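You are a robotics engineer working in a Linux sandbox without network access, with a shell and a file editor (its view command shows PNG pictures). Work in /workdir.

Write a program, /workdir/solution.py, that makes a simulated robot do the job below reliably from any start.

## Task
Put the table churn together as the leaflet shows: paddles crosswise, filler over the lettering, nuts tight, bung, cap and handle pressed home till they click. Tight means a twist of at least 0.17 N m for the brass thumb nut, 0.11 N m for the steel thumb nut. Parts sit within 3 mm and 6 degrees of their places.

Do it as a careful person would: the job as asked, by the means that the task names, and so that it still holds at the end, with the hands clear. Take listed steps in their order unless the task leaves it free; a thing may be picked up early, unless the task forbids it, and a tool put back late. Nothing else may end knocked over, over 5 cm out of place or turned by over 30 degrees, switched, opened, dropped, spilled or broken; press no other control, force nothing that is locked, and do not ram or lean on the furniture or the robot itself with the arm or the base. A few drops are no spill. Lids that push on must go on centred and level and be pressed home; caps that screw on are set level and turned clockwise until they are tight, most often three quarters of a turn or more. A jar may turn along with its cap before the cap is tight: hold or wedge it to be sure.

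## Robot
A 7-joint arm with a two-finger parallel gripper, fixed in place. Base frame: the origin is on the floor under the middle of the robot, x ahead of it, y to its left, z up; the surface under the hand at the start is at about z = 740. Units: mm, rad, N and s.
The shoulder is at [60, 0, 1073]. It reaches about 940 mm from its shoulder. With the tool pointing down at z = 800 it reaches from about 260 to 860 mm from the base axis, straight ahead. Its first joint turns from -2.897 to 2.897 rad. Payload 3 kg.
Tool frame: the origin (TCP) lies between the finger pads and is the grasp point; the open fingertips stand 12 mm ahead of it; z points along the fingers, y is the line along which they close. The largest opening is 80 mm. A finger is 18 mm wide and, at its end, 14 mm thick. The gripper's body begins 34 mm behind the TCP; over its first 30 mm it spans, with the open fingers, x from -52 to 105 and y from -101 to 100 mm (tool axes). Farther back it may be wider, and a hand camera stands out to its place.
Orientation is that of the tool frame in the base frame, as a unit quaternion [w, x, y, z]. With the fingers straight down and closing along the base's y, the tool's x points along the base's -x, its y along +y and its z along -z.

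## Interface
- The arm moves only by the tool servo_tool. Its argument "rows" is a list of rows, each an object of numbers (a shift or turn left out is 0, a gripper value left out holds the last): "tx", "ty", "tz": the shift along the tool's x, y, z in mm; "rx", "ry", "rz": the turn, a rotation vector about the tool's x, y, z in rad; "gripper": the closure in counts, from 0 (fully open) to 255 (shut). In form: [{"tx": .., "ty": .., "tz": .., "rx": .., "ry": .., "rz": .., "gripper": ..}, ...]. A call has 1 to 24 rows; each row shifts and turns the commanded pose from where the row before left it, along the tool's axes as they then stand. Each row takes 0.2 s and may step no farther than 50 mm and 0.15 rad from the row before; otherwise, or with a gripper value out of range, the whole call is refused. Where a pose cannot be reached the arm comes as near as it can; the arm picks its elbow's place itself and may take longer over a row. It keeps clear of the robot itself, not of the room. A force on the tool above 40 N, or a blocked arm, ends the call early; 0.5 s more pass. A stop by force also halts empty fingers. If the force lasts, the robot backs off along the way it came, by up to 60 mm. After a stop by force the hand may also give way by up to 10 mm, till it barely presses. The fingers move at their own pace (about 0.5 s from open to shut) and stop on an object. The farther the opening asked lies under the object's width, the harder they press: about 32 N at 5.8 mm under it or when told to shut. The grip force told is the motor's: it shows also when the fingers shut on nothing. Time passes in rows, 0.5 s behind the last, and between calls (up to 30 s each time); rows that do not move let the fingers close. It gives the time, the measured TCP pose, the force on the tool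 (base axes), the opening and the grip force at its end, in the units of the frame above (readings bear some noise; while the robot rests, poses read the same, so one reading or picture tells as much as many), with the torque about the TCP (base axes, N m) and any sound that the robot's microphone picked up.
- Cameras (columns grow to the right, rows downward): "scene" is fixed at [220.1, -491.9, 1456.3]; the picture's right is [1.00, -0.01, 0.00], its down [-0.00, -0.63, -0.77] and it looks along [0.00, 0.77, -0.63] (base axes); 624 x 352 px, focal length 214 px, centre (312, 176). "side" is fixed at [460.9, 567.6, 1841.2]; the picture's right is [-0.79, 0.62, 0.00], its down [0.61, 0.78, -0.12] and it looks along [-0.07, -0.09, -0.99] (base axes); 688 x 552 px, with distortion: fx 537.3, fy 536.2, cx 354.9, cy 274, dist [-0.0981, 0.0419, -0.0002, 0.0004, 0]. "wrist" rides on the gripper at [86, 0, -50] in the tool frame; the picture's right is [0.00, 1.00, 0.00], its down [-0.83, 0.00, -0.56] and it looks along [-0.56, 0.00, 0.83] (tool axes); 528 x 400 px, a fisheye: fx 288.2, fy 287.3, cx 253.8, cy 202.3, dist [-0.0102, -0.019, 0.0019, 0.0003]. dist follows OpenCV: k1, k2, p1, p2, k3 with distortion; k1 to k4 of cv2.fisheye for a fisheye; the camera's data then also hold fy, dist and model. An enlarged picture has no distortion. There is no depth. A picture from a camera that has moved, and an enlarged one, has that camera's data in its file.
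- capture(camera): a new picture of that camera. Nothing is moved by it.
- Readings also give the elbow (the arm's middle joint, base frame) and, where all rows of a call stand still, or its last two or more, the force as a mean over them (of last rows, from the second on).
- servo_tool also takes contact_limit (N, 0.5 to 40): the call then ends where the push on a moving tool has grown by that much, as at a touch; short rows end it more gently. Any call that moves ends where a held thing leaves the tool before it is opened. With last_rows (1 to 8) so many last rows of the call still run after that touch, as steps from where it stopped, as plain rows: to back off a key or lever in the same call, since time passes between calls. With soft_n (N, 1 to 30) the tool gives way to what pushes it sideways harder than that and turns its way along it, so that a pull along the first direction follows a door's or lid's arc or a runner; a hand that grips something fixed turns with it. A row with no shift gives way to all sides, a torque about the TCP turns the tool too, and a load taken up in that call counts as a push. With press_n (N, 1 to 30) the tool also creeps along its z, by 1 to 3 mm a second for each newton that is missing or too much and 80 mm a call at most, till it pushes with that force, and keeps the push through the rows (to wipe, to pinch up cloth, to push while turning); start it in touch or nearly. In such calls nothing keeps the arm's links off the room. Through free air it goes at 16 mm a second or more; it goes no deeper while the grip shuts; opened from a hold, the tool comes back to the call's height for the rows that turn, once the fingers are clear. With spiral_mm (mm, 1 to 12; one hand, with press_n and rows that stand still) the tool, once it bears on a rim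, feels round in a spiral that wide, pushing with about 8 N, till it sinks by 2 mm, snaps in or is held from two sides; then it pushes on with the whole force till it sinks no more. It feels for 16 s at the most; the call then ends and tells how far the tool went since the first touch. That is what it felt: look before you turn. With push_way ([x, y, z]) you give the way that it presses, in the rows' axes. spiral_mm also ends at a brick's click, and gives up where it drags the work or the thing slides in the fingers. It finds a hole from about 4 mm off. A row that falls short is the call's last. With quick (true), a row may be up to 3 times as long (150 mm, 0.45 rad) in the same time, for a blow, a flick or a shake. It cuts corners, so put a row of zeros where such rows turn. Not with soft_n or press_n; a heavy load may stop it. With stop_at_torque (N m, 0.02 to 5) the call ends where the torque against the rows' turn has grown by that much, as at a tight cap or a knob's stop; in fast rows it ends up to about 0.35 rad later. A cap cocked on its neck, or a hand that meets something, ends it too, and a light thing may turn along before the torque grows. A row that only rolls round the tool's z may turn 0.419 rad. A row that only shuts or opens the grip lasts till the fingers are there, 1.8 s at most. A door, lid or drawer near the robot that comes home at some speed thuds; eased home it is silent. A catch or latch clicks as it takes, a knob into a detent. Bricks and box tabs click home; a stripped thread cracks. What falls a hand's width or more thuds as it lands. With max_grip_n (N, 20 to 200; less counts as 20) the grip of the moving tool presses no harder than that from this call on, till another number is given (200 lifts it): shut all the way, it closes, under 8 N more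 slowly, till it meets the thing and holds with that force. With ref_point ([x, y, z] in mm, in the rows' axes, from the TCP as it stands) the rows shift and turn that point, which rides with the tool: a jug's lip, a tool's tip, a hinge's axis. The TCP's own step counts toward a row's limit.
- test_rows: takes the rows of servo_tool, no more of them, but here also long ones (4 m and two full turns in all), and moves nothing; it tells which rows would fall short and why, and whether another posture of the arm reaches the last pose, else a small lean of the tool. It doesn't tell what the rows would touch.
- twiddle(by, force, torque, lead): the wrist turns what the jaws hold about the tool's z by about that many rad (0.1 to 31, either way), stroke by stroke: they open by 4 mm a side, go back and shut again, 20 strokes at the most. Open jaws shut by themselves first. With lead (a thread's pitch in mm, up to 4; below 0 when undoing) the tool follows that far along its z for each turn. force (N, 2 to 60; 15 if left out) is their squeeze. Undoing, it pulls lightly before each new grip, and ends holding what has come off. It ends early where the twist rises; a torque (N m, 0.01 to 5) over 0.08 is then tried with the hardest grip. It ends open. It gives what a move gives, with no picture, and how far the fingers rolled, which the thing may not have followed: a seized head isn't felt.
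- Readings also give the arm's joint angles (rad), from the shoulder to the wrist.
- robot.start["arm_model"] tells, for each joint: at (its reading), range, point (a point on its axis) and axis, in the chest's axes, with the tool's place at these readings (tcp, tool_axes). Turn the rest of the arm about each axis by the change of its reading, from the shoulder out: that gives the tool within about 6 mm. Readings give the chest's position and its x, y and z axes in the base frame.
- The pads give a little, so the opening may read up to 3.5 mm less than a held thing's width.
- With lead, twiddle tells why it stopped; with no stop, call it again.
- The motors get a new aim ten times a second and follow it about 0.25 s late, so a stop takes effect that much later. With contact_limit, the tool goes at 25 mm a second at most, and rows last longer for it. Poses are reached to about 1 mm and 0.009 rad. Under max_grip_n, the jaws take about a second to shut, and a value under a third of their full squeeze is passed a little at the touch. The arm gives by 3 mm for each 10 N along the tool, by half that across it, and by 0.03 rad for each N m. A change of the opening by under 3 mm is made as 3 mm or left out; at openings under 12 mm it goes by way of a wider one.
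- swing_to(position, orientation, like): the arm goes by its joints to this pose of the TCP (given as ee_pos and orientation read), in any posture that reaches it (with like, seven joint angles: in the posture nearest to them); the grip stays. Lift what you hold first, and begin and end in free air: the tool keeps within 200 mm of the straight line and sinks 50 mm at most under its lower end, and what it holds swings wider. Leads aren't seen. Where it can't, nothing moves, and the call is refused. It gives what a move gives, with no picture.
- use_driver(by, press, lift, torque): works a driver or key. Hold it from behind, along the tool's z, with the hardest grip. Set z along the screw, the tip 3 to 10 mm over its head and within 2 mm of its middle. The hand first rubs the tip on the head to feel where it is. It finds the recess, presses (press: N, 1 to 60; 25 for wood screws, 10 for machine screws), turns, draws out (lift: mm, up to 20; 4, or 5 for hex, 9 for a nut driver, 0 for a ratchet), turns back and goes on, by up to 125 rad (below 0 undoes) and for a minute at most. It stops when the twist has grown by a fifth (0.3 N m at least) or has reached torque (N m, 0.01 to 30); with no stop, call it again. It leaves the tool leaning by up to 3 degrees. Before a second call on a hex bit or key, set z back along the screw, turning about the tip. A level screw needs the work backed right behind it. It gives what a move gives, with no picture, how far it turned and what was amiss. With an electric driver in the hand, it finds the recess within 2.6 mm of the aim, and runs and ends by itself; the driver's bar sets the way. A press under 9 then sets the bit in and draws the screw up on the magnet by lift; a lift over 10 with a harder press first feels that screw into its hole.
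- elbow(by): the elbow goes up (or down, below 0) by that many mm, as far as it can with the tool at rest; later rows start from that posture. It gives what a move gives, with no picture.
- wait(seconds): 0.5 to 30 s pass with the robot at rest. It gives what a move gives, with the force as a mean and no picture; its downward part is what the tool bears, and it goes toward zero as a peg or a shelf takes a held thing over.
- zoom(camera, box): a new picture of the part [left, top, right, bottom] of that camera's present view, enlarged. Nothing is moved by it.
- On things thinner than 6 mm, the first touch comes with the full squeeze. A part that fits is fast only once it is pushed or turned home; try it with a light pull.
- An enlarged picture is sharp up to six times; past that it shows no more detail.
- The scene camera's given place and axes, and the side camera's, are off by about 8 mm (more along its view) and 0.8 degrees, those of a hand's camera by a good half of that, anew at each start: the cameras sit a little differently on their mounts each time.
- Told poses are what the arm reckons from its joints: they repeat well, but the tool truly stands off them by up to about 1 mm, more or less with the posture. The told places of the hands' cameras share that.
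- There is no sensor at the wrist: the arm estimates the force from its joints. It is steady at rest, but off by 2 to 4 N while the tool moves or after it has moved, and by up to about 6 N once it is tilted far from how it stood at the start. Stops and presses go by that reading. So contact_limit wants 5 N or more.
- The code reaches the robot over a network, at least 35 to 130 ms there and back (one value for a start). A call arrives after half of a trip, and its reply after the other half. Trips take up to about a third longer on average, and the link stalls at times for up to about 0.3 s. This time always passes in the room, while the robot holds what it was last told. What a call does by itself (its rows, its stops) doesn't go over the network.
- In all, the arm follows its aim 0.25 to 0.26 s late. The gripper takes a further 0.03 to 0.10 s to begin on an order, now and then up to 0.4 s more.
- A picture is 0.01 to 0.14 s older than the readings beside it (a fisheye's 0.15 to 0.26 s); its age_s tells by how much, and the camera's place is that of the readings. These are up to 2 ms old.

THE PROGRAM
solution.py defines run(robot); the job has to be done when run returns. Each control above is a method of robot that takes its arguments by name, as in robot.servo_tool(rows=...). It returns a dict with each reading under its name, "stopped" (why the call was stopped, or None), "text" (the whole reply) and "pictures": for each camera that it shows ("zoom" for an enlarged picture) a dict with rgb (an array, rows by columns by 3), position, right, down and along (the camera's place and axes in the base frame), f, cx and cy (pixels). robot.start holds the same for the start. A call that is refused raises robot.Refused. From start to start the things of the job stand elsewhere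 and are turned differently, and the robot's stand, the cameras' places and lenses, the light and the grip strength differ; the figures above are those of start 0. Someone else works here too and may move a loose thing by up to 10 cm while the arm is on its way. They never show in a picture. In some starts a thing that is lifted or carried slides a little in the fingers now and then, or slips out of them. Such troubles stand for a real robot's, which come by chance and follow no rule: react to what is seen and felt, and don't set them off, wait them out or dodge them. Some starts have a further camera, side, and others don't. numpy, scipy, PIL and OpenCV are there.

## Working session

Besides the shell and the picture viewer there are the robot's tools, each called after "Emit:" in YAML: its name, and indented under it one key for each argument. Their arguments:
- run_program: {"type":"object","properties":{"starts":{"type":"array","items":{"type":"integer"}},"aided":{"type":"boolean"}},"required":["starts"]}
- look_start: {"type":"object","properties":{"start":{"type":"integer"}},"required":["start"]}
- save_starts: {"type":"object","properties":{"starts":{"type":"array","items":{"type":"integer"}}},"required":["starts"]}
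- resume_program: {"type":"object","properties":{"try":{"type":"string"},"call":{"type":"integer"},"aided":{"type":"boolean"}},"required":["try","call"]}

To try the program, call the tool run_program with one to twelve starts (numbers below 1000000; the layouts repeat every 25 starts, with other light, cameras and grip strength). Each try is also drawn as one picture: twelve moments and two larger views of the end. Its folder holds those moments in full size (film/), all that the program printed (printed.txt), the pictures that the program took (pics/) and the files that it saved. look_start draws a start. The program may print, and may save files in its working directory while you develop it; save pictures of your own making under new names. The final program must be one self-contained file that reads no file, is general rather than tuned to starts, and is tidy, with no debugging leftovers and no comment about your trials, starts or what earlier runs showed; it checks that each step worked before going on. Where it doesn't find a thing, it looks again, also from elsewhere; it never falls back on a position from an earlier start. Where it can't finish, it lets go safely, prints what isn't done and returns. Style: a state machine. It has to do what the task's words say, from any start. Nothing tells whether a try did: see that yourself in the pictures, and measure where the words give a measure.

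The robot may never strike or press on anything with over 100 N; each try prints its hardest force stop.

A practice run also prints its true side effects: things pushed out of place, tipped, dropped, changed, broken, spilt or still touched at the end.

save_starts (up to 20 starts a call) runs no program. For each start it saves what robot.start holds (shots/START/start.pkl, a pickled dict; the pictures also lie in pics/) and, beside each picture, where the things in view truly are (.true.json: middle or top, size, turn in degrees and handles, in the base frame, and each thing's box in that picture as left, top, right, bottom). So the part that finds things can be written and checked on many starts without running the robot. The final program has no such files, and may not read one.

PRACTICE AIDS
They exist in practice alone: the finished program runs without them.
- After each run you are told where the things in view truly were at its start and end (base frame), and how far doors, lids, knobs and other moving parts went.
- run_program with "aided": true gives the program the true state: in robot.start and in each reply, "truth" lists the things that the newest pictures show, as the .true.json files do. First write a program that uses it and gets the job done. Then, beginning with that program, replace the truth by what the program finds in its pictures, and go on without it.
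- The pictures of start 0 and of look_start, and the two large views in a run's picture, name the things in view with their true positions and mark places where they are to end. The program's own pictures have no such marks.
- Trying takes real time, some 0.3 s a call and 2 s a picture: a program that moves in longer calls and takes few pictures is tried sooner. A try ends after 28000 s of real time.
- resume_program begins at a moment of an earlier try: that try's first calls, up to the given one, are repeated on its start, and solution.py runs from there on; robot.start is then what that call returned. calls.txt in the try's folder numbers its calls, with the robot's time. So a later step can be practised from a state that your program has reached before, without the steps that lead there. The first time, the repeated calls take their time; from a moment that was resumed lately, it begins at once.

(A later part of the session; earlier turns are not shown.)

```bash
cd /workdir/src; sed -n 1,440p p6_job.py
```

```text
# ---------------------------------------------------------------- the job

class State(Enum):
    SURVEY = auto()
    STUDY_CROCK = auto()
    NEXT_STEP = auto()
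    FIND = auto()
    SHIFT_CHURN = auto()
    RESTAGE = auto()
    PICK = auto()
    MOUNT = auto()
    SECURE = auto()
    CHECK = auto()
    REWORK = auto()
    RECOVER = auto()
    FINISH = auto()
    END = auto()


PLAY = 9.0      # how much wider than a part the fingers open
HOVER = 45.0
UPRIGHT = 0.25  # the tilt up to which a part counts as standing


def backed_off(tool, distance):
    return shifted(tool, -distance * tool[:3, 2])


@dataclass
class Grasp:
    tool: np.ndarray
    width: float
    cost: float


def awkwardness(tool):
    return 4 * abs(to_polar(tool)[3] - 0.4) + 0.4 * max(0, stretch(tool) - 670) + 30 * tilt_of(tool @ DOWN) ** 2


def pinchings(kind, frame):
    """Grasps in reach with the fingers closing level on enough of the part, and the hand clear of the table."""
    upright = tilt_of(frame) < UPRIGHT
    for pinch in kind.pinches:
        face = apply(frame, pinch.points())
        across = np.cross(Z, frame[:3, 2]) if pinch.axis is None else frame[:3, :3] @ pinch.axis
        if abs(across[2]) > 0.72 or pinch.floor and not upright:
            continue
        play = spaced(-pinch.play, pinch.play, 0.17) if upright else [0]
        yaws = [np.arctan2(across[1], across[0]) + side * QUARTER + a for side in (-1, 1) for a in play]
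        for yaw, lean in product(around(36) if np.linalg.norm(across) < 0.2 else yaws, spaced(-0.96, 0.96, 0.08)):
            centred = backed_off(pointing_down(face.mean(0), yaw, lean), 3)
            shoulder = TABLE + pinch.floor + TIPS * np.cos(lean) + 9 * abs(np.sin(lean))
            centred[2, 3] += max(0, 2.1 - height_over_table(centred, OPEN), pinch.floor and 3 + shoulder - centred[2, 3])
            if not in_reach(centred):
                continue
            cost = awkwardness(centred)
            for aside in [0] if upright else (0, -3, 3, -6, 6):
                tool = shifted(centred, aside * heading(yaw))
                x, _, z = apply(inverse(tool), face).T
                on_pads = face[(abs(x) < 8.5) & (abs(z - 3) < 8)]
                if len(on_pads) and (hold := np.linalg.norm(np.ptp(on_pads, axis=0))) > 4.5:
                    yield Grasp(tool, pinch.width, cost + 5 * max(0, 10 - hold) + abs(aside))


def righted(kind, frame, closing):
    """The poses nearer to upright that a turn about the fingers' closing axis gives, with their costs."""
    def raised(way, short=0.0):
        angle = np.arctan2(np.cross(way, Z) @ closing, way[2])
        return pose(axes=rotation((angle - np.sign(angle) * min(short, abs(angle))) * closing)) @ frame, 200 * short

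    axis = frame[:3, 2]
    if kind is SPINDLE:
        return []
    if abs(axis @ closing) > 0.7:
        return [raised(side * frame[:3, 0]) for side in (-1, 1) if abs(frame[2, 0]) < 0.7]
    if axis[2] < -0.6:
        return [raised(side * np.cross(closing, axis), short) for side in (-1, 1) for short in (0, 0.12, 0.24)]
    return [raised(axis, short) for short in (0, 0.1, 0.2, 0.3)]


def settled(kind, frame):
    """The pose that a part takes when it is let go on the table."""
    tilt, middle = tilt_of(frame), pose(apply(frame, kind.shape.middle))
    pitch = min([0, *[pitch for pitch, _ in kind.falls]], key=lambda pitch: abs(pitch - tilt))
    return on_table(kind, middle @ turn(unit(np.cross(Z, frame[:3, 2])), pitch - tilt) @ inverse(middle) @ frame)


def room_between(points, cloud):
    return cKDTree(cloud).query(points)[0].min()


def within_reach(crock):
    """Whether the upright hand gets to all seats of a churn that stands in that pose."""
    ends = apply(crock, [(-STUD_X, 0, 0), (STUD_X, 0, 0), (0, -POST_Y, 0), (0, POST_Y, 0)])
    return all(370 < distance_out(end) < 786 for end in ends)


def carry(things, change):
    for thing in things:
        thing.frame = rigid(change @ thing.frame)


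def box_round(point, half):
    return point + half * np.array([(a, b, c) for a in (-1, 1) for b in (-1, 1) for c in (-1, 1)])


def outline(shape, frame, margin):
    points = apply(frame, shape.cloud)
    return np.vstack([points + sign * margin * way for way in (X, Y) for sign in (-1, 1)])


class Job:
    def __init__(self, robot):
        self.arm = Arm(robot)
        self.things = []
        self.scenery = np.zeros((0, 3))
        self.table = self.white = self.pads = None
        self.index = 0          # of the step in hand
        self.part = None        # the thing that this step mounts
        self.held = None        # its pose in the tool frame while it is gripped
        self.grasp = self.landing = None
        self.attempts = self.moves = self.surveys = 0
        self.calibrated = False

    def run(self, state=State.SURVEY):
        while state is not State.END:
            try:
                state = getattr(self, state.name.lower())()
            except Trouble as trouble:
                print(f'{self.step.name}: {trouble}')
                state = State.RECOVER

    # ------------------------------------------------------------ what is known

    @property
    def step(self):
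        return STEPS[min(self.index, len(STEPS) - 1)]

    def first(self, kind):
        return next(t for t in self.things if t.kind is kind)

    def on_churn(self, kind):
        return next((t for t in self.things if t.mounted and t.kind is kind), None)

    def churn(self):
        return [t for t in self.things if t.mounted]

    def on_spindle(self):
        return [t for t in self.churn() if t.kind in (SPINDLE, PADDLE, COLLAR, PINION, CAP)]

    def threaded(self):
        """The spindle, if the step's part goes on it: it passes between the fingers and is no obstacle."""
        return [self.on_churn(SPINDLE)] if self.step.base is SPINDLE else []

    def resting(self, *without):
        return [t for t in self.things if t not in without and (self.held is None or t is not self.part)]

    def cloud(self, *without):
        return np.vstack([self.scenery, *[t.cloud for t in self.resting(*without)]])

    def in_the_way(self, thing):
        """The other things near enough to hide some of this one."""
        return [(t.kind.shape, t.frame) for t in self.resting(thing) if np.linalg.norm(t.place - thing.place) < 250]

    # ------------------------------------------------------------ choosing poses

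    def load(self):
        return None if self.held is None else apply(self.held, self.part.kind.shape.cloud)

    def go(self, goal):
        self.arm.travel(goal, self.cloud(), self.load())

    def ranked(self, tools, width, cloud, rise=HOVER, least=2.5):
        """The grasps that the hand can reach and leave backward without touching anything, best first."""
        grasps = []
        for tool in tools:
            if in_reach(tool) and clearance(tool, width + PLAY, cloud) >= least and in_reach(backed_off(tool, rise)):
                room = min(clearance(backed_off(tool, back), width + PLAY, cloud) for back in spaced(0, rise, 25))
                if room >= least:
                    grasps.append(Grasp(tool, width, awkwardness(tool) + 3 * max(0, 12 - room)))
        return sorted(grasps, key=lambda grasp: grasp.cost)

    def seats(self):
        """The poses in which the step's part may sit on the churn."""
        step = self.step
        base = self.on_churn(step.base).frame
        seat = base @ pose(step.seat)
        if step.kind is PADDLE:
            first = self.on_churn(PADDLE)
            along = yaw_of(first.frame) + QUARTER if first else yaw_of(self.on_churn(CROCK).frame)
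            seat = seat @ turn(Z, QUARTER * round((along - yaw_of(base)) / QUARTER))
        if step.kind is WHEEL:
            return [seat @ turn(Z, side * a - QUARTER) for side in (-1, 1) for a in (0.45, 0.6)]
        return [seat @ turn(Z, a) for a in around(step.kind.symmetry or 24)]

    def mounting_poses(self, held, least=0.5):
        step = self.step
        tools = [standing(seat[:3, 3] + step.proud * Z, yaw_of(seat)) @ inverse(held) for seat in self.seats()]
        return self.ranked(tools, step.kind.width, self.cloud(self.part, *self.threaded()), step.entry - step.seat[2] - step.proud + 10, least)

    def is_free(self, grasp, cloud):
        return bool(self.ranked([grasp.tool], grasp.width, cloud, 25))

    def direct_grasp(self, frame):
        """The best grasp of the part in that pose that also serves to mount it, if there is one."""
        kind, cloud, grasps = self.part.kind, self.cloud(self.part, *self.threaded()), []
        if tilt_of(frame) < UPRIGHT:
            tools = [frame @ turn(Z, a) @ pose((-kind.grip[0], 0, kind.grip[1])) @ DOWN for a in around(kind.grip_turns)]
            grasps = self.ranked(tools, kind.width, cloud)
        elif kind is SPINDLE:
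            grasps = [g for g in pinchings(kind, frame) if g.tool[:3, 2] @ frame[:3, 2] < -0.6 and self.is_free(g, cloud)]
            grasps.sort(key=lambda grasp: grasp.cost + 100 * grasp.tool[:3, 2] @ frame[:3, 2])
        return next((grasp for grasp in grasps if self.mounting_poses(inverse(grasp.tool) @ frame, 1.5)), None)

    def free_spots(self):
        """Places in easy reach where the part may be set down, the roomiest first."""
        shape, ring = self.part.kind.shape, np.array([heading(a) for a in around(16)])
        size = np.linalg.norm(shape.cloud - shape.middle, axis=1).max()
        spots = np.array([place_at(a, r) for a in spaced(-1.3, 2.1, 0.05) for r in spaced(440, 760, 20)])
        spots = spots[~self.table.cover(spots[:, None] + max(65, 0.8 * size) * ring).any(1)]
        rooms = cKDTree(self.cloud(self.part)[:, :2]).query(spots[:, :2])[0] - size
        costs = [abs(distance_out(spot) - 590) + 0.3 * np.linalg.norm(spot - self.part.place) for spot in spots]
        chosen = []
        for spot in spots[np.argsort(costs - 5 * np.minimum(rooms, 80) - 10 * np.minimum(rooms, 0))]:
            if len(chosen) < 10 and all(np.linalg.norm(spot - other) > 40 for other in chosen):
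                chosen.append(spot)
        return chosen

    def landings(self, attitude, held, width, spots):
        """Poses on the table in which the hand can leave a part that it holds in that attitude."""
        kind, cloud = self.part.kind, self.cloud(self.part)
        centred = on_table(kind, shifted(attitude, -apply(attitude, kind.shape.middle)))
        for spot in spots:
            tools = [standing((*spot[:2], 3), a) @ centred @ inverse(held) for a in around(16)]
            ends = (shifted(end.tool @ held, -3 * Z) for end in self.ranked(tools, width, cloud, 25))
            yield from islice((end for end in ends if room_between(apply(end, kind.shape.cloud), cloud) > 10), 0, 8, 2)

    def set_downs(self, frame, spots, right_it):
        """Grasps of the part in that pose, each with a pose on the table to which it brings the part."""
        kind, options, attitudes = self.part.kind, [], {}
        for grasp in pinchings(kind, frame):
            closing, held = tuple(grasp.tool[:3, 1].round(6)), inverse(frame) @ grasp.tool
            if closing not in attitudes:
                choices = righted(kind, frame, np.array(closing)) if right_it else [(frame, 0)]
                attitudes[closing] = [(on_table(kind, attitude), cost) for attitude, cost in choices]
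            for attitude, cost in attitudes[closing]:
                tool = attitude @ held
                if tool[2, 2] < -0.5 and height_over_table(tool, OPEN) > -1:
                    options.append((cost + grasp.cost + 30 * tilt_of(tool @ DOWN) ** 2, grasp, attitude))
        options.sort(key=lambda option: option[0])
        cloud = np.vstack([self.cloud(self.part), apply(frame, kind.shape.cloud)])
        for _, grasp, attitude in islice((option for option in options if self.is_free(option[1], cloud)), 6):
            for end in islice(self.landings(attitude, inverse(grasp.tool) @ frame, grasp.width, spots), 12):
                yield grasp, end

    def plan_restaging(self):
        """A grasp and a new pose on the table, from which the part can be mounted or righted further."""
        spots = self.free_spots()
        for right_it in [True] * int(tilt_of(self.part.frame) > UPRIGHT) + [False]:
            for grasp, end in islice(self.set_downs(self.part.frame, spots, right_it), 24):
                rest = settled(self.part.kind, end)
                if self.direct_grasp(rest) or tilt_of(rest) > 0.5 and next(self.set_downs(rest, spots[:3], True), None):
                    return grasp, end
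        return None

    def lug_grasps(self):
        """The free grasps on the churn's two lugs, by which it can be slid over the table."""
        width, height = (26, LID_SEAT + TIPS + 1) if self.on_churn(LID) else (17.6, RIM + 2)
        crock = self.on_churn(CROCK).frame
        tools = [crock @ standing((side * (STUD_X + 1), 0, height), a) @ DOWN for side in (-1, 1) for a in (0, np.pi)]
        return self.ranked(tools, width, self.cloud())

    def plan_shift(self):
        """A grasp on a lug and the shortest slide that brings the churn into reach and makes room for the part."""
        churn, crock, grasps = self.churn(), self.on_churn(CROCK), self.lug_grasps()
        cloud, inward = self.cloud(*churn), bearing(crock.place) + np.pi
        for length, angle in product((20, 35, 47, 70, 100), sorted(wrapped(around(16)), key=abs)):
            shift, body = length * heading(inward + angle), crock.cloud
            if (not within_reach(shifted(crock.frame, shift)) or self.table.cover(body + 1.3 * shift).mean() > 0.05
                    or min(room_between(body + share * shift, cloud) for share in (0.5, 1)) < 9):
                continue
            carry(churn, pose(shift))
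            free = [g for g in grasps if self.ranked([shifted(g.tool, shift)], g.width, self.cloud())]
            helps = free and (self.direct_grasp(self.part.frame) or self.plan_restaging())
            carry(churn, pose(-shift))
            if helps:
                return free[0], shift
        raise Trouble('there is no way to take the part and mount it')

    def look_at(self, points, distance, yaw, slant, others=()):
        """A picture of the points from the free place nearest to that yaw and slant."""
        arm, cloud, centre = self.arm, self.cloud(), (points.min(0) + points.max(0)) / 2
        wishes = sorted(((abs(wrapped(a)) + 2 * abs(s - slant), yaw + a, s) for a in around(24) for s in (0.1, 0.35, 0.6, 0.9)))
        for _, *angles in wishes:
            tool = arm.viewpoint(centre, distance, *angles)
            eye = (tool @ arm.mount)[:3, 3]
            if (in_reach(tool, EASY_STRETCH) and clearance(tool, arm.opening, cloud, self.load()) > 20 and not any(
                    shape.hides(apply(inverse(frame), centre[None]), apply(inverse(frame), eye), 8)[0] for shape, frame in others)):
                self.go(tool)
                return arm.look(points, None if self.held is None else (self.part.kind.shape, self.held))
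        raise Trouble('there is no place to look from')

    # ------------------------------------------------------------ taking stock

    def sweep(self, shift):
        """Wide pictures from straight above: a near ring all round, then a far ring over the table."""
        arm, views = self.arm, []

        def stand(distance, angle):
            return arm.viewpoint(place_at(angle, distance), 400, angle + QUARTER, 0.05)

        def ring(distance, angles):
            for angle in sorted(angles, reverse=bool(bearing(arm.tool[:3, 3]) > np.mean(angles))):
                self.go(stand(distance, angle))
                views.append(arm.look())

        arm.grip(OPEN)
        first = stand(570, bearing(arm.tool[:3, 3]))
        arm.move(drawn_in(shifted(arm.tool, max(0, first[2, 3] - arm.tool[2, 3]) * Z), FULL_STRETCH), speed=42, rest=1)
        arm.swing(first)
        ring(570, np.linspace(-0.9, 1.8, 6) + shift)
        self.white = table_white(views)
        table = TableMap(views, self.white)
        ring(760, [a for a in spaced(-1.2, 2.0, 0.4) + shift if table.cover(box_round(place_at(a, 650), 60)).mean() < 0.6])
        return views

    def missing(self):
        kinds = [CROCK, HOLDER] + [step.kind for step in STEPS]
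        for thing in self.things:
            kinds.remove(thing.kind)
        return kinds

    def identify(self, patches, kinds=None):
        """Looks closely at each patch and shares the kinds out among them: by default all that are missing but the spindle."""
        kinds = kinds or [kind for kind in self.missing() if kind is not SPINDLE]
        known = [(t.kind.shape, t.frame) for t in self.things]
        frames, scores = {}, np.zeros((len(patches), len(kinds)))
        for row, patch in enumerate(patches):
            area, centre = len(patch) * TableMap.CELL ** 2, patch.mean(0)
            fitting = [kind for kind in dict.fromkeys(kinds) if 0.55 * kind.area - 200 < area < 4 * kind.area + 1500 * self.surveys ** 2]
            if fitting:
                size = 12 + np.abs(patch - centre).max()
                points = box_round(centre + 0.4 * size * Z, np.array([1, 1, 0.5]) * size)
                view = self.look_at(points, 380, bearing(centre) + 0.8, 0.35, known)
            for kind in fitting:
                frames[row, kind], scores[row, [k is kind for k in kinds]] = recognise(
                    view, kind, patch, self.white, known, self.surveys > 1)
        for row, column in zip(*linear_sum_assignment(scores ** 2, maximize=True)):
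            if scores[row, column] > (0.45 if kinds[column] is SPINDLE else 0.36):
                self.things.append(Thing(kinds[column], frames[row, kinds[column]], kinds[column] is CROCK))
                self.table.explain(self.things[-1])

    def find_spindle(self):
        """Looks for the spindle in its holder, in its bearing and then on the table."""
        holder, crock = self.first(HOLDER), self.on_churn(CROCK)
        for spindle in (Thing(SPINDLE, shifted(holder.frame, HOLDER_FLOOR * Z)), Thing(SPINDLE, shifted(crock.frame, FOOT * Z), True)):
            self.things.append(spindle)
            if not self.calibrated:
                return
            points, yaw = outline(SPINDLE.shape, spindle.frame, 35), bearing(spindle.place) + 0.8 * self.attempts
            if self.measure_spindle(spindle, [self.look_at(points, 270, yaw + a, 0.35) for a in (0, 1.0)]):
                self.part = spindle
                return
            self.things.remove(spindle)
        self.identify(self.table.patches() + self.table.patches(at_edges=True), [SPINDLE])

    def follow_churn(self):
        """Measures the churn from above; if it has been moved, it is first sought from farther up."""
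        def seen(half, distance, reach, swing):
            top, yaw = self.on_churn(CROCK).place + RIM * Z, yaw_of(self.arm.tool @ DOWN) + 0.8 * self.attempts
            view = self.look_at(box_round(top, np.array([half, half, 12])), distance, yaw, 0.1)
            return self.measure_churn([view], reach, swing)

        if not (seen(90, 250, 12, 0.2) or seen(200, 400, 130, QUARTER) and seen(90, 250, 12, 0.2)):
            raise Trouble('the churn is not found')

    # ------------------------------------------------------------ measuring

    def measure_loose(self, thing, views, reach=7.0):
        """Fits a thing that lies near where it was last seen."""
        kind, others = thing.kind, self.in_the_way(thing)
        if kind is SPINDLE and tilt_of(thing.frame) < 0.5:
            return self.measure_spindle(thing, views)
        spread, middle = freedom(kind, thing.frame), standing(apply(thing.frame, kind.shape.middle), 0)
        starts = [middle @ turn(Z, a) @ inverse(middle) @ thing.frame for a in (spaced(-0.16, 0.16, 0.04) if spread[5] > FIXED else [0])]
        frame, agreed = locate_part(views, kind, starts, reach, spread, others)
        if agreed >= SURE:
            thing.frame = frame
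        return agreed >= SURE

    def measure_spindle(self, spindle, views):
        """Fits the spindle, which leans and turns about its foot in holder or bearing."""
        stand, floor = (self.on_churn(CROCK), FOOT) if spindle.mounted else (self.first(HOLDER), HOLDER_FLOOR)
        if not spindle.mounted and not self.measure_loose(stand, views):
            return False
        upright = standing((*stand.place[:2], TABLE + floor), yaw_of(spindle.frame))
        foot = pose(apply(upright, 12 * Z))
        shape, others = SPINDLE.shape, self.in_the_way(spindle)
        frame, agreed = upright, 0.0
        for play in (0.025,) if self.on_churn(LID) else (0.06, 0.14):
            if agreed < SURE + 0.08:
                leans = spaced(-1.2 * play, 1.2 * play, max(0.012, play / 8))
                starts = [foot @ pose(axes=rotation((a, b, 0))) @ inverse(foot) @ spun(upright, c)
                          for a in leans for b in leans for c in SPINDLE.turns(24)]
                found = locate(views, shape, starts, 1.0, (0.5, 0.5, 0.5, play, play, 1.0), others, count=5, pivot=foot)
                frame, agreed = max((frame, agreed), found, key=lambda item: item[1])
        if agreed >= SURE:
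            frame = frame @ turn(Z, -QUARTER * round(yaw_of(inverse(spindle.frame) @ frame) / QUARTER))
            carry(self.on_spindle() if spindle.mounted else [spindle], frame @ inverse(spindle.frame))
        return agreed >= SURE

    def measure_wheel(self, views):
        """Fits the wheel, which turns on its post."""
        wheel = self.on_churn(WHEEL)
        starts = [spun(wheel.frame, a) for a in around(60)]
        frame, agreed = locate_part(views, WHEEL, starts, 1.0, (0.6, 0.6, 0.6, 0.01, 0.01, 1.0), self.in_the_way(wheel))
        if agreed >= SURE:
            wheel.frame = frame
        return agreed >= SURE

    def measure_held(self):
        """Fits the part between the fingers."""
        kind, tool = self.part.kind, self.arm.tool
        view = self.arm.look(outline(kind.shape, tool @ self.held, 5))
        tool = view.tool
        prior = tool @ self.held
        starts = [tool @ turn(Y, a) @ self.held for a in (0, -0.06, 0.06, -0.14, 0.14)]
        spin = 0.1 if kind.symmetry else FIXED
        frame, agreed = locate([view], kind.shape, starts, 5.0, (0.6, 0.6, 1.0, 0.015, 0.05, spin), (),
                               (tool[:3, 1], tool[:3, 2]), pivot=tool, prior=prior)
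        if agreed >= SURE:
            self.held = inverse(tool) @ frame
        return agreed >= SURE

    def measure_churn(self, views, reach=6.0, swing=0.08):
        """Fits the churn by its lid or crock and moves all that is mounted along with it."""
        body = self.on_churn(LID) or self.on_churn(CROCK)
        place = (*body.place[:2], TABLE + LID_SEAT * (body.kind is LID))
        starts = [standing(place, yaw_of(body.frame) + a) for a in spaced(-swing, swing, 0.04)]
        frame, agreed = locate(views, body.kind.shape, starts, reach, (FREE, FREE, 0.5, 0.001, 0.001, 1.0), self.in_the_way(body))
```

```bash
cd /workdir/src; sed -n 441,880p p6_job.py
```

```text
        if agreed >= SURE:
            carry(self.churn(), frame @ inverse(body.frame))
        return agreed >= SURE

    # ------------------------------------------------------------ states

    def survey(self):
        """Maps the table and finds each thing that is not known or no longer where it was."""
        views = self.sweep(0.13 * (self.surveys % 3))
        self.surveys += 1
        if not self.calibrated:
            self.pads = pad_view(views)
            calibrate_on_pads(self.pads)
        self.table = TableMap(views, self.white)
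        if self.on_churn(CROCK):
            self.follow_churn()
        gone = [t for t in self.things if not t.mounted and self.table.cover(t.cloud).mean() < 0.6]
        self.things = [t for t in self.things if t not in gone]
        for thing in self.things:
            self.table.explain(thing)
        self.identify([patch for patch in self.table.patches()[::-1] if len(patch) > 1000])
        self.identify(self.table.patches() + [footprint(t) for t in gone if not self.table.cover(t.cloud).any()])
        self.identify(self.table.patches(at_edges=True)[::-1])
        self.scenery = self.table.scenery()
        if self.missing() == [SPINDLE]:
            self.find_spindle()
        if self.missing():
            raise Trouble(f'not found: {", ".join(kind.name for kind in self.missing())}')
        if not self.calibrated:
            return State.STUDY_CROCK
        return State.SECURE if self.part in self.churn() else State.FIND

    def study_crock(self):
        """Calibrates the camera on the fingers and the crock, and finds the side with the lettering."""
        arm, crock = self.arm, self.on_churn(CROCK)
        near = yaw_of(crock.frame) + QUARTER
        near += np.pi * (abs(wrapped(near - bearing(crock.place))) > QUARTER)
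        points = outline(CROCK.shape, crock.frame, 8)
        views = [self.look_at(points, 255, near + a, slant) for a, slant in ((0, 0.9), (1.9, 0.6), (-1.9, 0.1))]
        starts = [spun(crock.frame, a) for a in np.linspace(-0.1, 0.1, 5)]
        frame, _ = locate(views[-1:], CROCK.shape, starts, 14, others=self.in_the_way(crock))
        crock.frame, agreed = calibrate(views, self.pads, CROCK.shape, frame)
        if agreed < SURE:
            raise Trouble('the crock is not where it was seen')
        sides = [crock.frame, spun(crock.frame, np.pi)]
        blue = [max([share for view in views if (share := lettering(view, side, self.in_the_way(crock))) is not None],
                    default=None) for side in sides]
        if blue == [None, None]:
            raise Trouble("the crock's sides are not seen")
        crock.frame = sides[np.argmax([0.03 if share is None else share for share in blue])]
        self.calibrated = True
        return State.NEXT_STEP

    def next_step(self):
        if self.index == len(STEPS):
            return State.FINISH
        self.attempts, self.moves, self.part = 0, 0, None
        return State.FIND

    def find(self):
        """Chooses the part, and how to take it: at once, after setting it down anew or after sliding the churn."""
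        self.part = min((t for t in self.things if t.kind is self.step.kind and not t.mounted), key=lambda t: distance_out(t.place))
        self.moves += 1
        if self.moves > 16:
            print(f'{self.step.name}: the part does not come to stand well')
            return State.FINISH
        if not within_reach(self.on_churn(CROCK).frame):
            return State.SHIFT_CHURN
        self.grasp = self.direct_grasp(self.part.frame)
        if self.grasp:
            return State.PICK
        self.grasp, self.landing = self.plan_restaging() or (None, None)
        return State.RESTAGE if self.grasp else State.SHIFT_CHURN

    def close_on(self, grasp):
        """Moves in along the fingers and shuts them."""
        arm = self.arm
        arm.move(backed_off(grasp.tool, 25), rest=1)
        arm.move(grasp.tool, speed=8)
        reached = arm.tool
        arm.grip(0)
        if not -4 < arm.opening - grasp.width < 1.5:
            raise Trouble(f'the fingers closed to {arm.opening} mm')
        return reached

    def shift_churn(self):
        """Slides the churn by a lug."""
        arm = self.arm
        self.follow_churn()
        self.grasp, shift = self.plan_shift()
        arm.grip(self.grasp.width + PLAY)
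        self.go(backed_off(self.grasp.tool, HOVER))
        self.close_on(self.grasp)
        arm.move(shifted(arm.tool, shift), speed=4)
        carry(self.churn(), pose(shift))
        arm.grip(self.grasp.width + PLAY)
        arm.move(backed_off(arm.tool, HOVER), speed=10, rest=0)
        self.follow_churn()
        return State.FIND

    def take(self):
        """Looks at the part from over the grasp, grips it and lifts it, unless it turns out to lie the other way round."""
        part, arm, grasp, before = self.part, self.arm, self.grasp, self.part.frame
        arm.grip(grasp.width + PLAY)
        self.go(shifted(backed_off(grasp.tool, 25), (HOVER - 25) * Z))
        if not self.measure_loose(part, [arm.look(outline(part.kind.shape, part.frame, 35 if part.kind is SPINDLE else 10))]):
            raise Trouble('the part is not where it was seen')
        if gap(before, part.frame)[1] > 1:
            return False
        tool = part.frame @ inverse(before) @ grasp.tool
        if part.kind is not SPINDLE or tilt_of(before) > 0.5:
            tool = spun(pose((*tool[:2, 3], grasp.tool[2, 3]), grasp.tool[:3, :3]), yaw_of(part.frame @ inverse(before)))
        self.held = inverse(self.close_on(Grasp(tool, grasp.width, 0))) @ part.frame
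        if arm.feel(shifted(arm.tool, 30 * (part.frame[:3, 2] if tilt_of(part.frame) < UPRIGHT else Z)), 12, 3):
            self.let_go()
            if part.place[2] > TABLE + 30:
                part.frame, part.mounted = self.seated(part.frame), True
            raise Trouble('the part is stuck')
        return True

    def put_down(self, end):
        """Sets the held part on the table in that pose and backs off."""
        arm, part = self.arm, self.part
        self.go(shifted(end @ inverse(self.held), 30 * Z))
        if self.measure_held() and part.kind.symmetry == 0:
            end = end @ turn(Z, yaw_of(inverse(end) @ arm.tool @ self.held))
        tool = end @ inverse(self.held)
        arm.move(shifted(tool, max(8, 5 - height_over_table(tool, arm.opening)) * Z), speed=10)
        arm.feel(shifted(tool, -6 * Z), 5)
        arm.move(shifted(arm.tool, 1.2 * Z), rest=2)
        self.let_go()
        part.frame = settled(part.kind, part.frame)
        arm.move(backed_off(arm.tool, 25), speed=8, rest=0)
        arm.move(shifted(arm.tool, 30 * Z), rest=0)

    def put_back(self):
        """Sets the held part down as it was taken up, on a free spot."""
        end = next(self.landings(self.part.frame, self.held, self.grasp.width, self.free_spots()[self.attempts % 4:]), None)
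        if end is None:
            raise Trouble('there is no room to set the part down')
        self.put_down(end)

    def lower_here(self):
        """Lets go of the held part where it first touches on its way straight down."""
        self.arm.feel(shifted(self.arm.tool, -height_over_table(self.arm.tool, OPEN) * Z), 5, 2)
        self.let_go()

    def restage(self):
        """Sets the part down again, nearer to upright or in easier reach."""
        if self.take():
            self.put_down(self.landing)
        return State.FIND

    def pick(self):
        return State.MOUNT if self.take() else State.FIND

    def sight(self, tool):
        """Measures the held part and its seat from both sides of the pose from which it will go on."""
        step, arm, views = self.step, self.arm, []
        base = self.on_churn(step.base)
        peg = apply(base.frame, (*step.seat[:2], step.entry))
        body = self.on_churn(LID) or self.on_churn(CROCK)
        height = peg[2] + 18 - (tool @ self.held)[2, 3]
        if step.kind is SPINDLE:
            height += 95
        back, aside = (75, 50) if step.kind is LID else (0, 30)
        stands = [shifted(tool, height * Z + tool[:3, :3] @ (-back, side * aside, 0)) for side in (-1, 1)]
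        stands.sort(key=lambda stand: gap(stand, arm.tool)[0])
        for stand in stands:
            while clearance(stand, arm.opening, self.cloud(), self.load()) < 13:
                stand = shifted(stand, 5 * Z)
            self.go(drawn_in(stand, FULL_STRETCH))
            if views and not self.measure_held():
                raise Trouble('the part is not seen between the fingers')
            top = apply(body.frame, (0, 0, RIM if body.kind is CROCK else BAR_TOP))
            views.append(arm.look(np.vstack([box_round(peg, 22), box_round(top, (50, 50, 5))]), (step.kind.shape, self.held)))
        if not self.measure_churn(views):
            raise Trouble('the churn is not where it was seen')
        if step.base is SPINDLE and not self.measure_spindle(base, views):
            raise Trouble('the spindle is not seen')
        if step.kind is LID:
            self.measure_spindle(self.on_churn(SPINDLE), views)
        if step.base is WHEEL and not self.measure_wheel(views):
            raise Trouble('the wheel is not seen')
        return views

    def way_in(self, views):
        """The part's poses from just over its peg or hole to where the fingers leave it."""
        step, now, spindle = self.step, self.arm.tool @ self.held, self.on_churn(SPINDLE)
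        seat = min(self.seats(), key=lambda frame: gap(frame, now)[1])
        seat = standing(seat[:3, 3], yaw_of(seat if step.kind.symmetry else now))
        rise = (step.entry - step.seat[2]) * Z
        if step.kind is BRASS_NUT:
            lid = [(LID.shape, self.on_churn(LID).frame)]
            seat = shifted(fit(views, STUD, shifted(seat, rise), (0.6, 0.6, FIXED, FIXED, FIXED, FIXED), lid)[0], -rise)
        first, last = shifted(seat, rise + 3 * Z), shifted(seat, step.proud * Z)
        if step.base is SPINDLE or step.kind is LID:
            first[:2, 3] = apply(spindle.frame, SPINDLE_LENGTH * Z)[:2]
            last[:2, 3] = (self.on_churn(LID) or self.on_churn(CROCK)).place[:2]
        if spindle is None or self.on_churn(LID):
            return [first, last]
        return [first, shifted(first, -13 * Z), pose((*last[:2, 3], first[2, 3] - 13), last[:3, :3]), last]

    def insert(self, last):
        """Feels down to that pose; where the hand bears too high, it pushes harder and then feels round for the hole."""
        arm, slides, firmly = self.arm, self.step.finish is Finish.SLIDE, False
        for _ in range(10 if self.step.kind is WHEEL else 6):
            touched = arm.feel(shifted(last, (0 if slides else -6) * Z), 13 if firmly else 7)
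            proud = arm.tool[2, 3] - last[2, 3]
            if not (slides or arm.clicks or touched and proud > -4):
                raise Trouble('the part does not bear on its seat')
            if proud < 3:
                return
            if self.step.kind is WHEEL and proud < 10:
                last, firmly = spun(last, 0.035), False
                arm.move(spun(shifted(arm.tool, 4 * Z), 0.035), speed=3)
                continue
            if firmly:
                arm.call('servo_tool', rows=[{}] * 3, press_n=8.0, spiral_mm=4.0, push_way=(-arm.tool[2, :3]).tolist())
                if arm.tool[2, 3] - last[2, 3] < 3:
                    return
                last = pose((*arm.tool[:2, 3], last[2, 3]), last[:3, :3])
            firmly = not firmly
        raise Trouble('the part does not go on')

    def mount(self):
        """Puts the part on its peg or into its hole; a leaning spindle is caught by its tip and drawn upright first."""
        step, arm, part = self.step, self.arm, self.part
        tools = self.mounting_poses(self.held)
        if not tools:
            raise Trouble('the seat is out of reach')
        way = self.way_in(self.sight(tools[0].tool))
        first, *between, last = (frame @ inverse(self.held) for frame in way)
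        arm.move(shifted(first, max(arm.tool[2, 3] - first[2, 3], 10) * Z), rest=1)
        arm.move(shifted(first, 6 * Z), speed=12)
        arm.move(first, speed=4)
        if any(arm.feel(tool) for tool in between):
            raise Trouble("the part misses the spindle's tip")
        arm.clicks = 0
        self.insert(last)
        if step.finish is Finish.PRESS:
            arm.push()
        if step.kind is CAP:
            arm.move(pose((*last[:2, 3], arm.tool[2, 3]), last[:3, :3]), speed=2)
        self.let_go()
        part.frame, part.mounted, part.slack = self.seated(way[-1]), True, step.proud - 1.2
        arm.move(shifted(arm.tool, (step.entry - step.seat[2] - step.proud + 25) * Z), speed=10, rest=0)
        return State.SECURE

    def seated(self, frame):
        """The pose on its seat that the part takes from that one; the lid stands the spindle upright."""
        spindle = self.on_churn(SPINDLE)
        if self.step.kind is LID:
            carry(self.on_spindle(), standing((*frame[:2, 3], spindle.place[2]), yaw_of(spindle.frame)) @ inverse(spindle.frame))
        return min(self.seats(), key=lambda seat: gap(seat, frame)[1])

    def let_go(self):
        self.part.frame = self.arm.tool @ self.held
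        self.held = None
        self.arm.grip(self.grasp.width + PLAY)

    def stroke(self, nut):
        """The tool poses along the longest clockwise turn that the open fingers can make round the nut."""
        height = max(nut.place[2] + 4.5, self.on_churn(LID).place[2] + BAR_TOP + 4) + TIPS
        cloud, runs = self.cloud(nut), [[]]
        for twist in np.arange(3.3, -1.8, -0.1):
            tool = pointing_down((*nut.place[:2], height), bearing(nut.place) + twist)
            free = in_reach(tool) and clearance(tool, nut.kind.width + 14, cloud) > 3
            runs.append(runs[-1][-20:] + [tool] if free else [])
        best = max(runs, key=lambda run: 30 * len(run) - sum(awkwardness(tool) for tool in run) / 10)
        if len(best) < 4:
            raise Trouble('there is no room to turn the nut')
        return best

    def screw(self, nut, torque=None):
        """Spins the nut down till it nearly bears and, given a torque, turns it tighter than that."""
        arm, tools = self.arm, self.stroke(nut)
        sweep, start, opening = 0.1 * (len(tools) - 1), tools[0], nut.kind.width + 10
        inward = self.on_churn(LID).place - nut.place
        entry = max(tools, key=lambda tool: abs(tool[:3, 1] @ inward)) if nut.kind is BRASS_NUT else start
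        arm.grip(opening)
        self.go(shifted(entry, 30 * Z))
        arm.move(entry, speed=8)
        if nut.kind is BRASS_NUT:
            if not arm.feel(shifted(entry, -8 * Z), 5, 0.6):
                raise Trouble("the lid's bar is not felt")
            start = shifted(start, (arm.tool[2, 3] + 0.9 - start[2, 3]) * Z)
            arm.move(pose(start[:3, 3], entry[:3, :3]))
        while nut.slack > sweep / (4 * np.pi):
            nut.slack -= sweep / (2 * np.pi)
            arm.spin(start, sweep, opening)
        if torque:
            if not any(self.twist(start, sweep, 1.15 * torque) for _ in range(round(2 * np.pi * 4 / sweep))):
                raise Trouble('the nut does not get tight')
            self.twist(start, sweep, 1.45 * torque)
        arm.move(shifted(arm.tool, 30 * Z), speed=10, rest=0)

    def twist(self, start, sweep, torque):
        """One stroke on a nut that may get tight; tells whether the twist rose to the torque."""
        self.arm.follow(straight(self.arm.tool, start))
        stopped = self.arm.call('twiddle', by=sweep, force=25.0, torque=torque, lead=0.05)['stopped']
        if stopped and 'torque asked' not in stopped:
            raise Trouble(f'the nut was not turned: {stopped}')
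        return bool(stopped)

    def press(self, part):
        """Pushes on the top of a part that has not clicked in the grip, with the shut fingertips."""
        arm, top = self.arm, apply(part.frame, part.kind.shape.high[2] * Z) + TIPS * Z
        tools = self.ranked([pointing_down(top, a) for a in around(24)], -PLAY, self.cloud(part))
        if not tools:
            raise Trouble('there is no room to press the part')
        tool = min(tools, key=lambda grasp: grasp.cost + 5 * gap(grasp.tool, arm.tool)[1]).tool
        self.go(shifted(tool, 30 * Z))
        arm.grip(0)
        arm.move(shifted(tool, (self.step.entry - self.step.seat[2] + 3) * Z), speed=8)
        arm.feel(shifted(tool, -5 * Z), 5)
        arm.push()
        arm.move(shifted(tool, 30 * Z), speed=6, rest=0)
        if not arm.clicks:
            raise Trouble('the part has not clicked')

    def fellows(self):
        """The step's part, then the mounted one of the same kind if there is one."""
        return [self.part] + [t for t in self.churn() if t.kind is self.part.kind and t is not self.part]

    def secure(self):
        step = self.step
        if step.finish is Finish.PRESS and not self.arm.clicks:
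            self.follow_churn()
            self.press(self.part)
        if step.finish in (Finish.RUN_DOWN, Finish.TIGHTEN):
            for nut in self.fellows():
                self.follow_churn()
                self.screw(nut, step.torque)
        return State.CHECK

    def inspect(self, thing, yaw):
        """The pose in which a mounted thing is seen from two sides near its place, or None."""
        kind, spindle, covered = thing.kind, self.on_churn(SPINDLE), self.on_churn(LID)
        points = outline(kind.shape, thing.frame, 14)
        if not covered:
            points = np.vstack([points, outline(SPINDLE.shape, spindle.frame, 14)])
        distance = 150 + 0.8 * np.ptp(points, axis=0).max()
        views = [self.look_at(points, distance, yaw + a, 0.6 if covered else 0.35) for a in (0, 1.0)]
        if not covered and not self.measure_spindle(spindle, views):
            return None
        if kind is SPINDLE:
            return thing.frame
        starts = [thing.frame @ standing(h * Z, a) for h in (0, 2, 4, 7, -2) for a in (spaced(-0.3, 0.3, 0.06) if kind.symmetry else [0])]
        frame, agreed = locate(views, kind.shape, starts, 3, (2, 2, 3, 0.03, 0.03, 0.3 if kind.symmetry else FIXED), self.in_the_way(thing))
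        return frame if agreed >= SURE else None

    def examine(self, thing):
        """Where the thing is seen near its place, if at all, and whether it sits there; in doubt it looks from other sides."""
        yaw, seen = yaw_of(self.arm.tool @ DOWN) + 0.8 * self.attempts, None
        allowed = 6 if self.step.finish is Finish.PRESS and self.arm.clicks else 3
        for side in (0, 2.1, -2.1):
            if (frame := self.inspect(thing, yaw + side)) is not None:
                seen, error = frame, inverse(thing.frame) @ frame
                turned = abs(yaw_of(error)) if thing.kind in (PADDLE, LID) else 0
                if np.linalg.norm(error[:3, 3]) < allowed and max(tilt_of(error), turned) < 0.1:
                    return seen, True
        return seen, False

    def check(self):
        """Goes on only if the part, and its fellow if it has one, are seen at their places."""
        self.follow_churn()
        for thing in self.fellows():
            seen, seated = self.examine(thing)
            if not seated:
                raise Trouble(f'the {thing.kind.name} is not seen at its place')
            if thing.kind is WHEEL:
                thing.frame = seen
        self.index += 1
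        return State.NEXT_STEP

    def rework(self):
        """For a part left on the churn: secures it again, takes it off again, or looks for it on the table."""
        part, finish = self.part, self.step.finish
        self.follow_churn()
        seen, seated = self.examine(part)
        if seen is None:
            self.things.remove(part)
            return State.SURVEY
        if seated or finish in (Finish.RUN_DOWN, Finish.TIGHTEN) or finish is Finish.PRESS and self.attempts % 3:
            return State.SECURE
        part.frame, part.mounted = seen, False
        return State.FIND

    def get_clear(self):
        """Lifts the hand, with the part if the fingers still hold it, and else with them open."""
        arm = self.arm
        arm.call('wait', seconds=1.5)
        if self.held is None or abs(arm.opening - self.grasp.width) > 5:
            self.held = None
            arm.grip(max(arm.opening, self.grasp.width + PLAY if self.grasp else 0))
        arm.move(drawn_in(shifted(arm.tool, np.clip(TABLE + 260 - arm.tool[2, 3], 0, 100) * Z), FULL_STRETCH), speed=10, rest=0)

    def recover(self):
        """Gets the hand clear and empty, then tries again with the part where it is, or looks for it anew."""
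        self.attempts += 1
        if self.attempts > 10:
            return State.FINISH
        self.get_clear()
        part = self.part
        if self.held is not None:
            if part.kind is not SPINDLE:
                self.put_back()
            self.follow_churn()
            return State.FIND if self.held is None else State.MOUNT
        if part and part.mounted and part not in self.things and part.kind in self.missing():
            self.things.append(part)
        if part in self.things and part.mounted:
            return State.REWORK
        if part in self.things:
            self.things.remove(part)
        return State.SURVEY

    def finish(self):
        """Leaves the hand empty and clear of everything, and tells what is not done."""
        for action in (self.put_back, self.lower_here):
            with suppress(Trouble):
                self.get_clear()
            with suppress(Trouble):
                if self.held is not None:
                    action()
        with suppress(Trouble):
            self.get_clear()
        undone = [step.name for step in STEPS[self.index:]]
        print(f'Not done: {", ".join(undone)}.' if undone else 'The churn is put together.')
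        return State.END


def run(robot):
    Job(robot).run()
```

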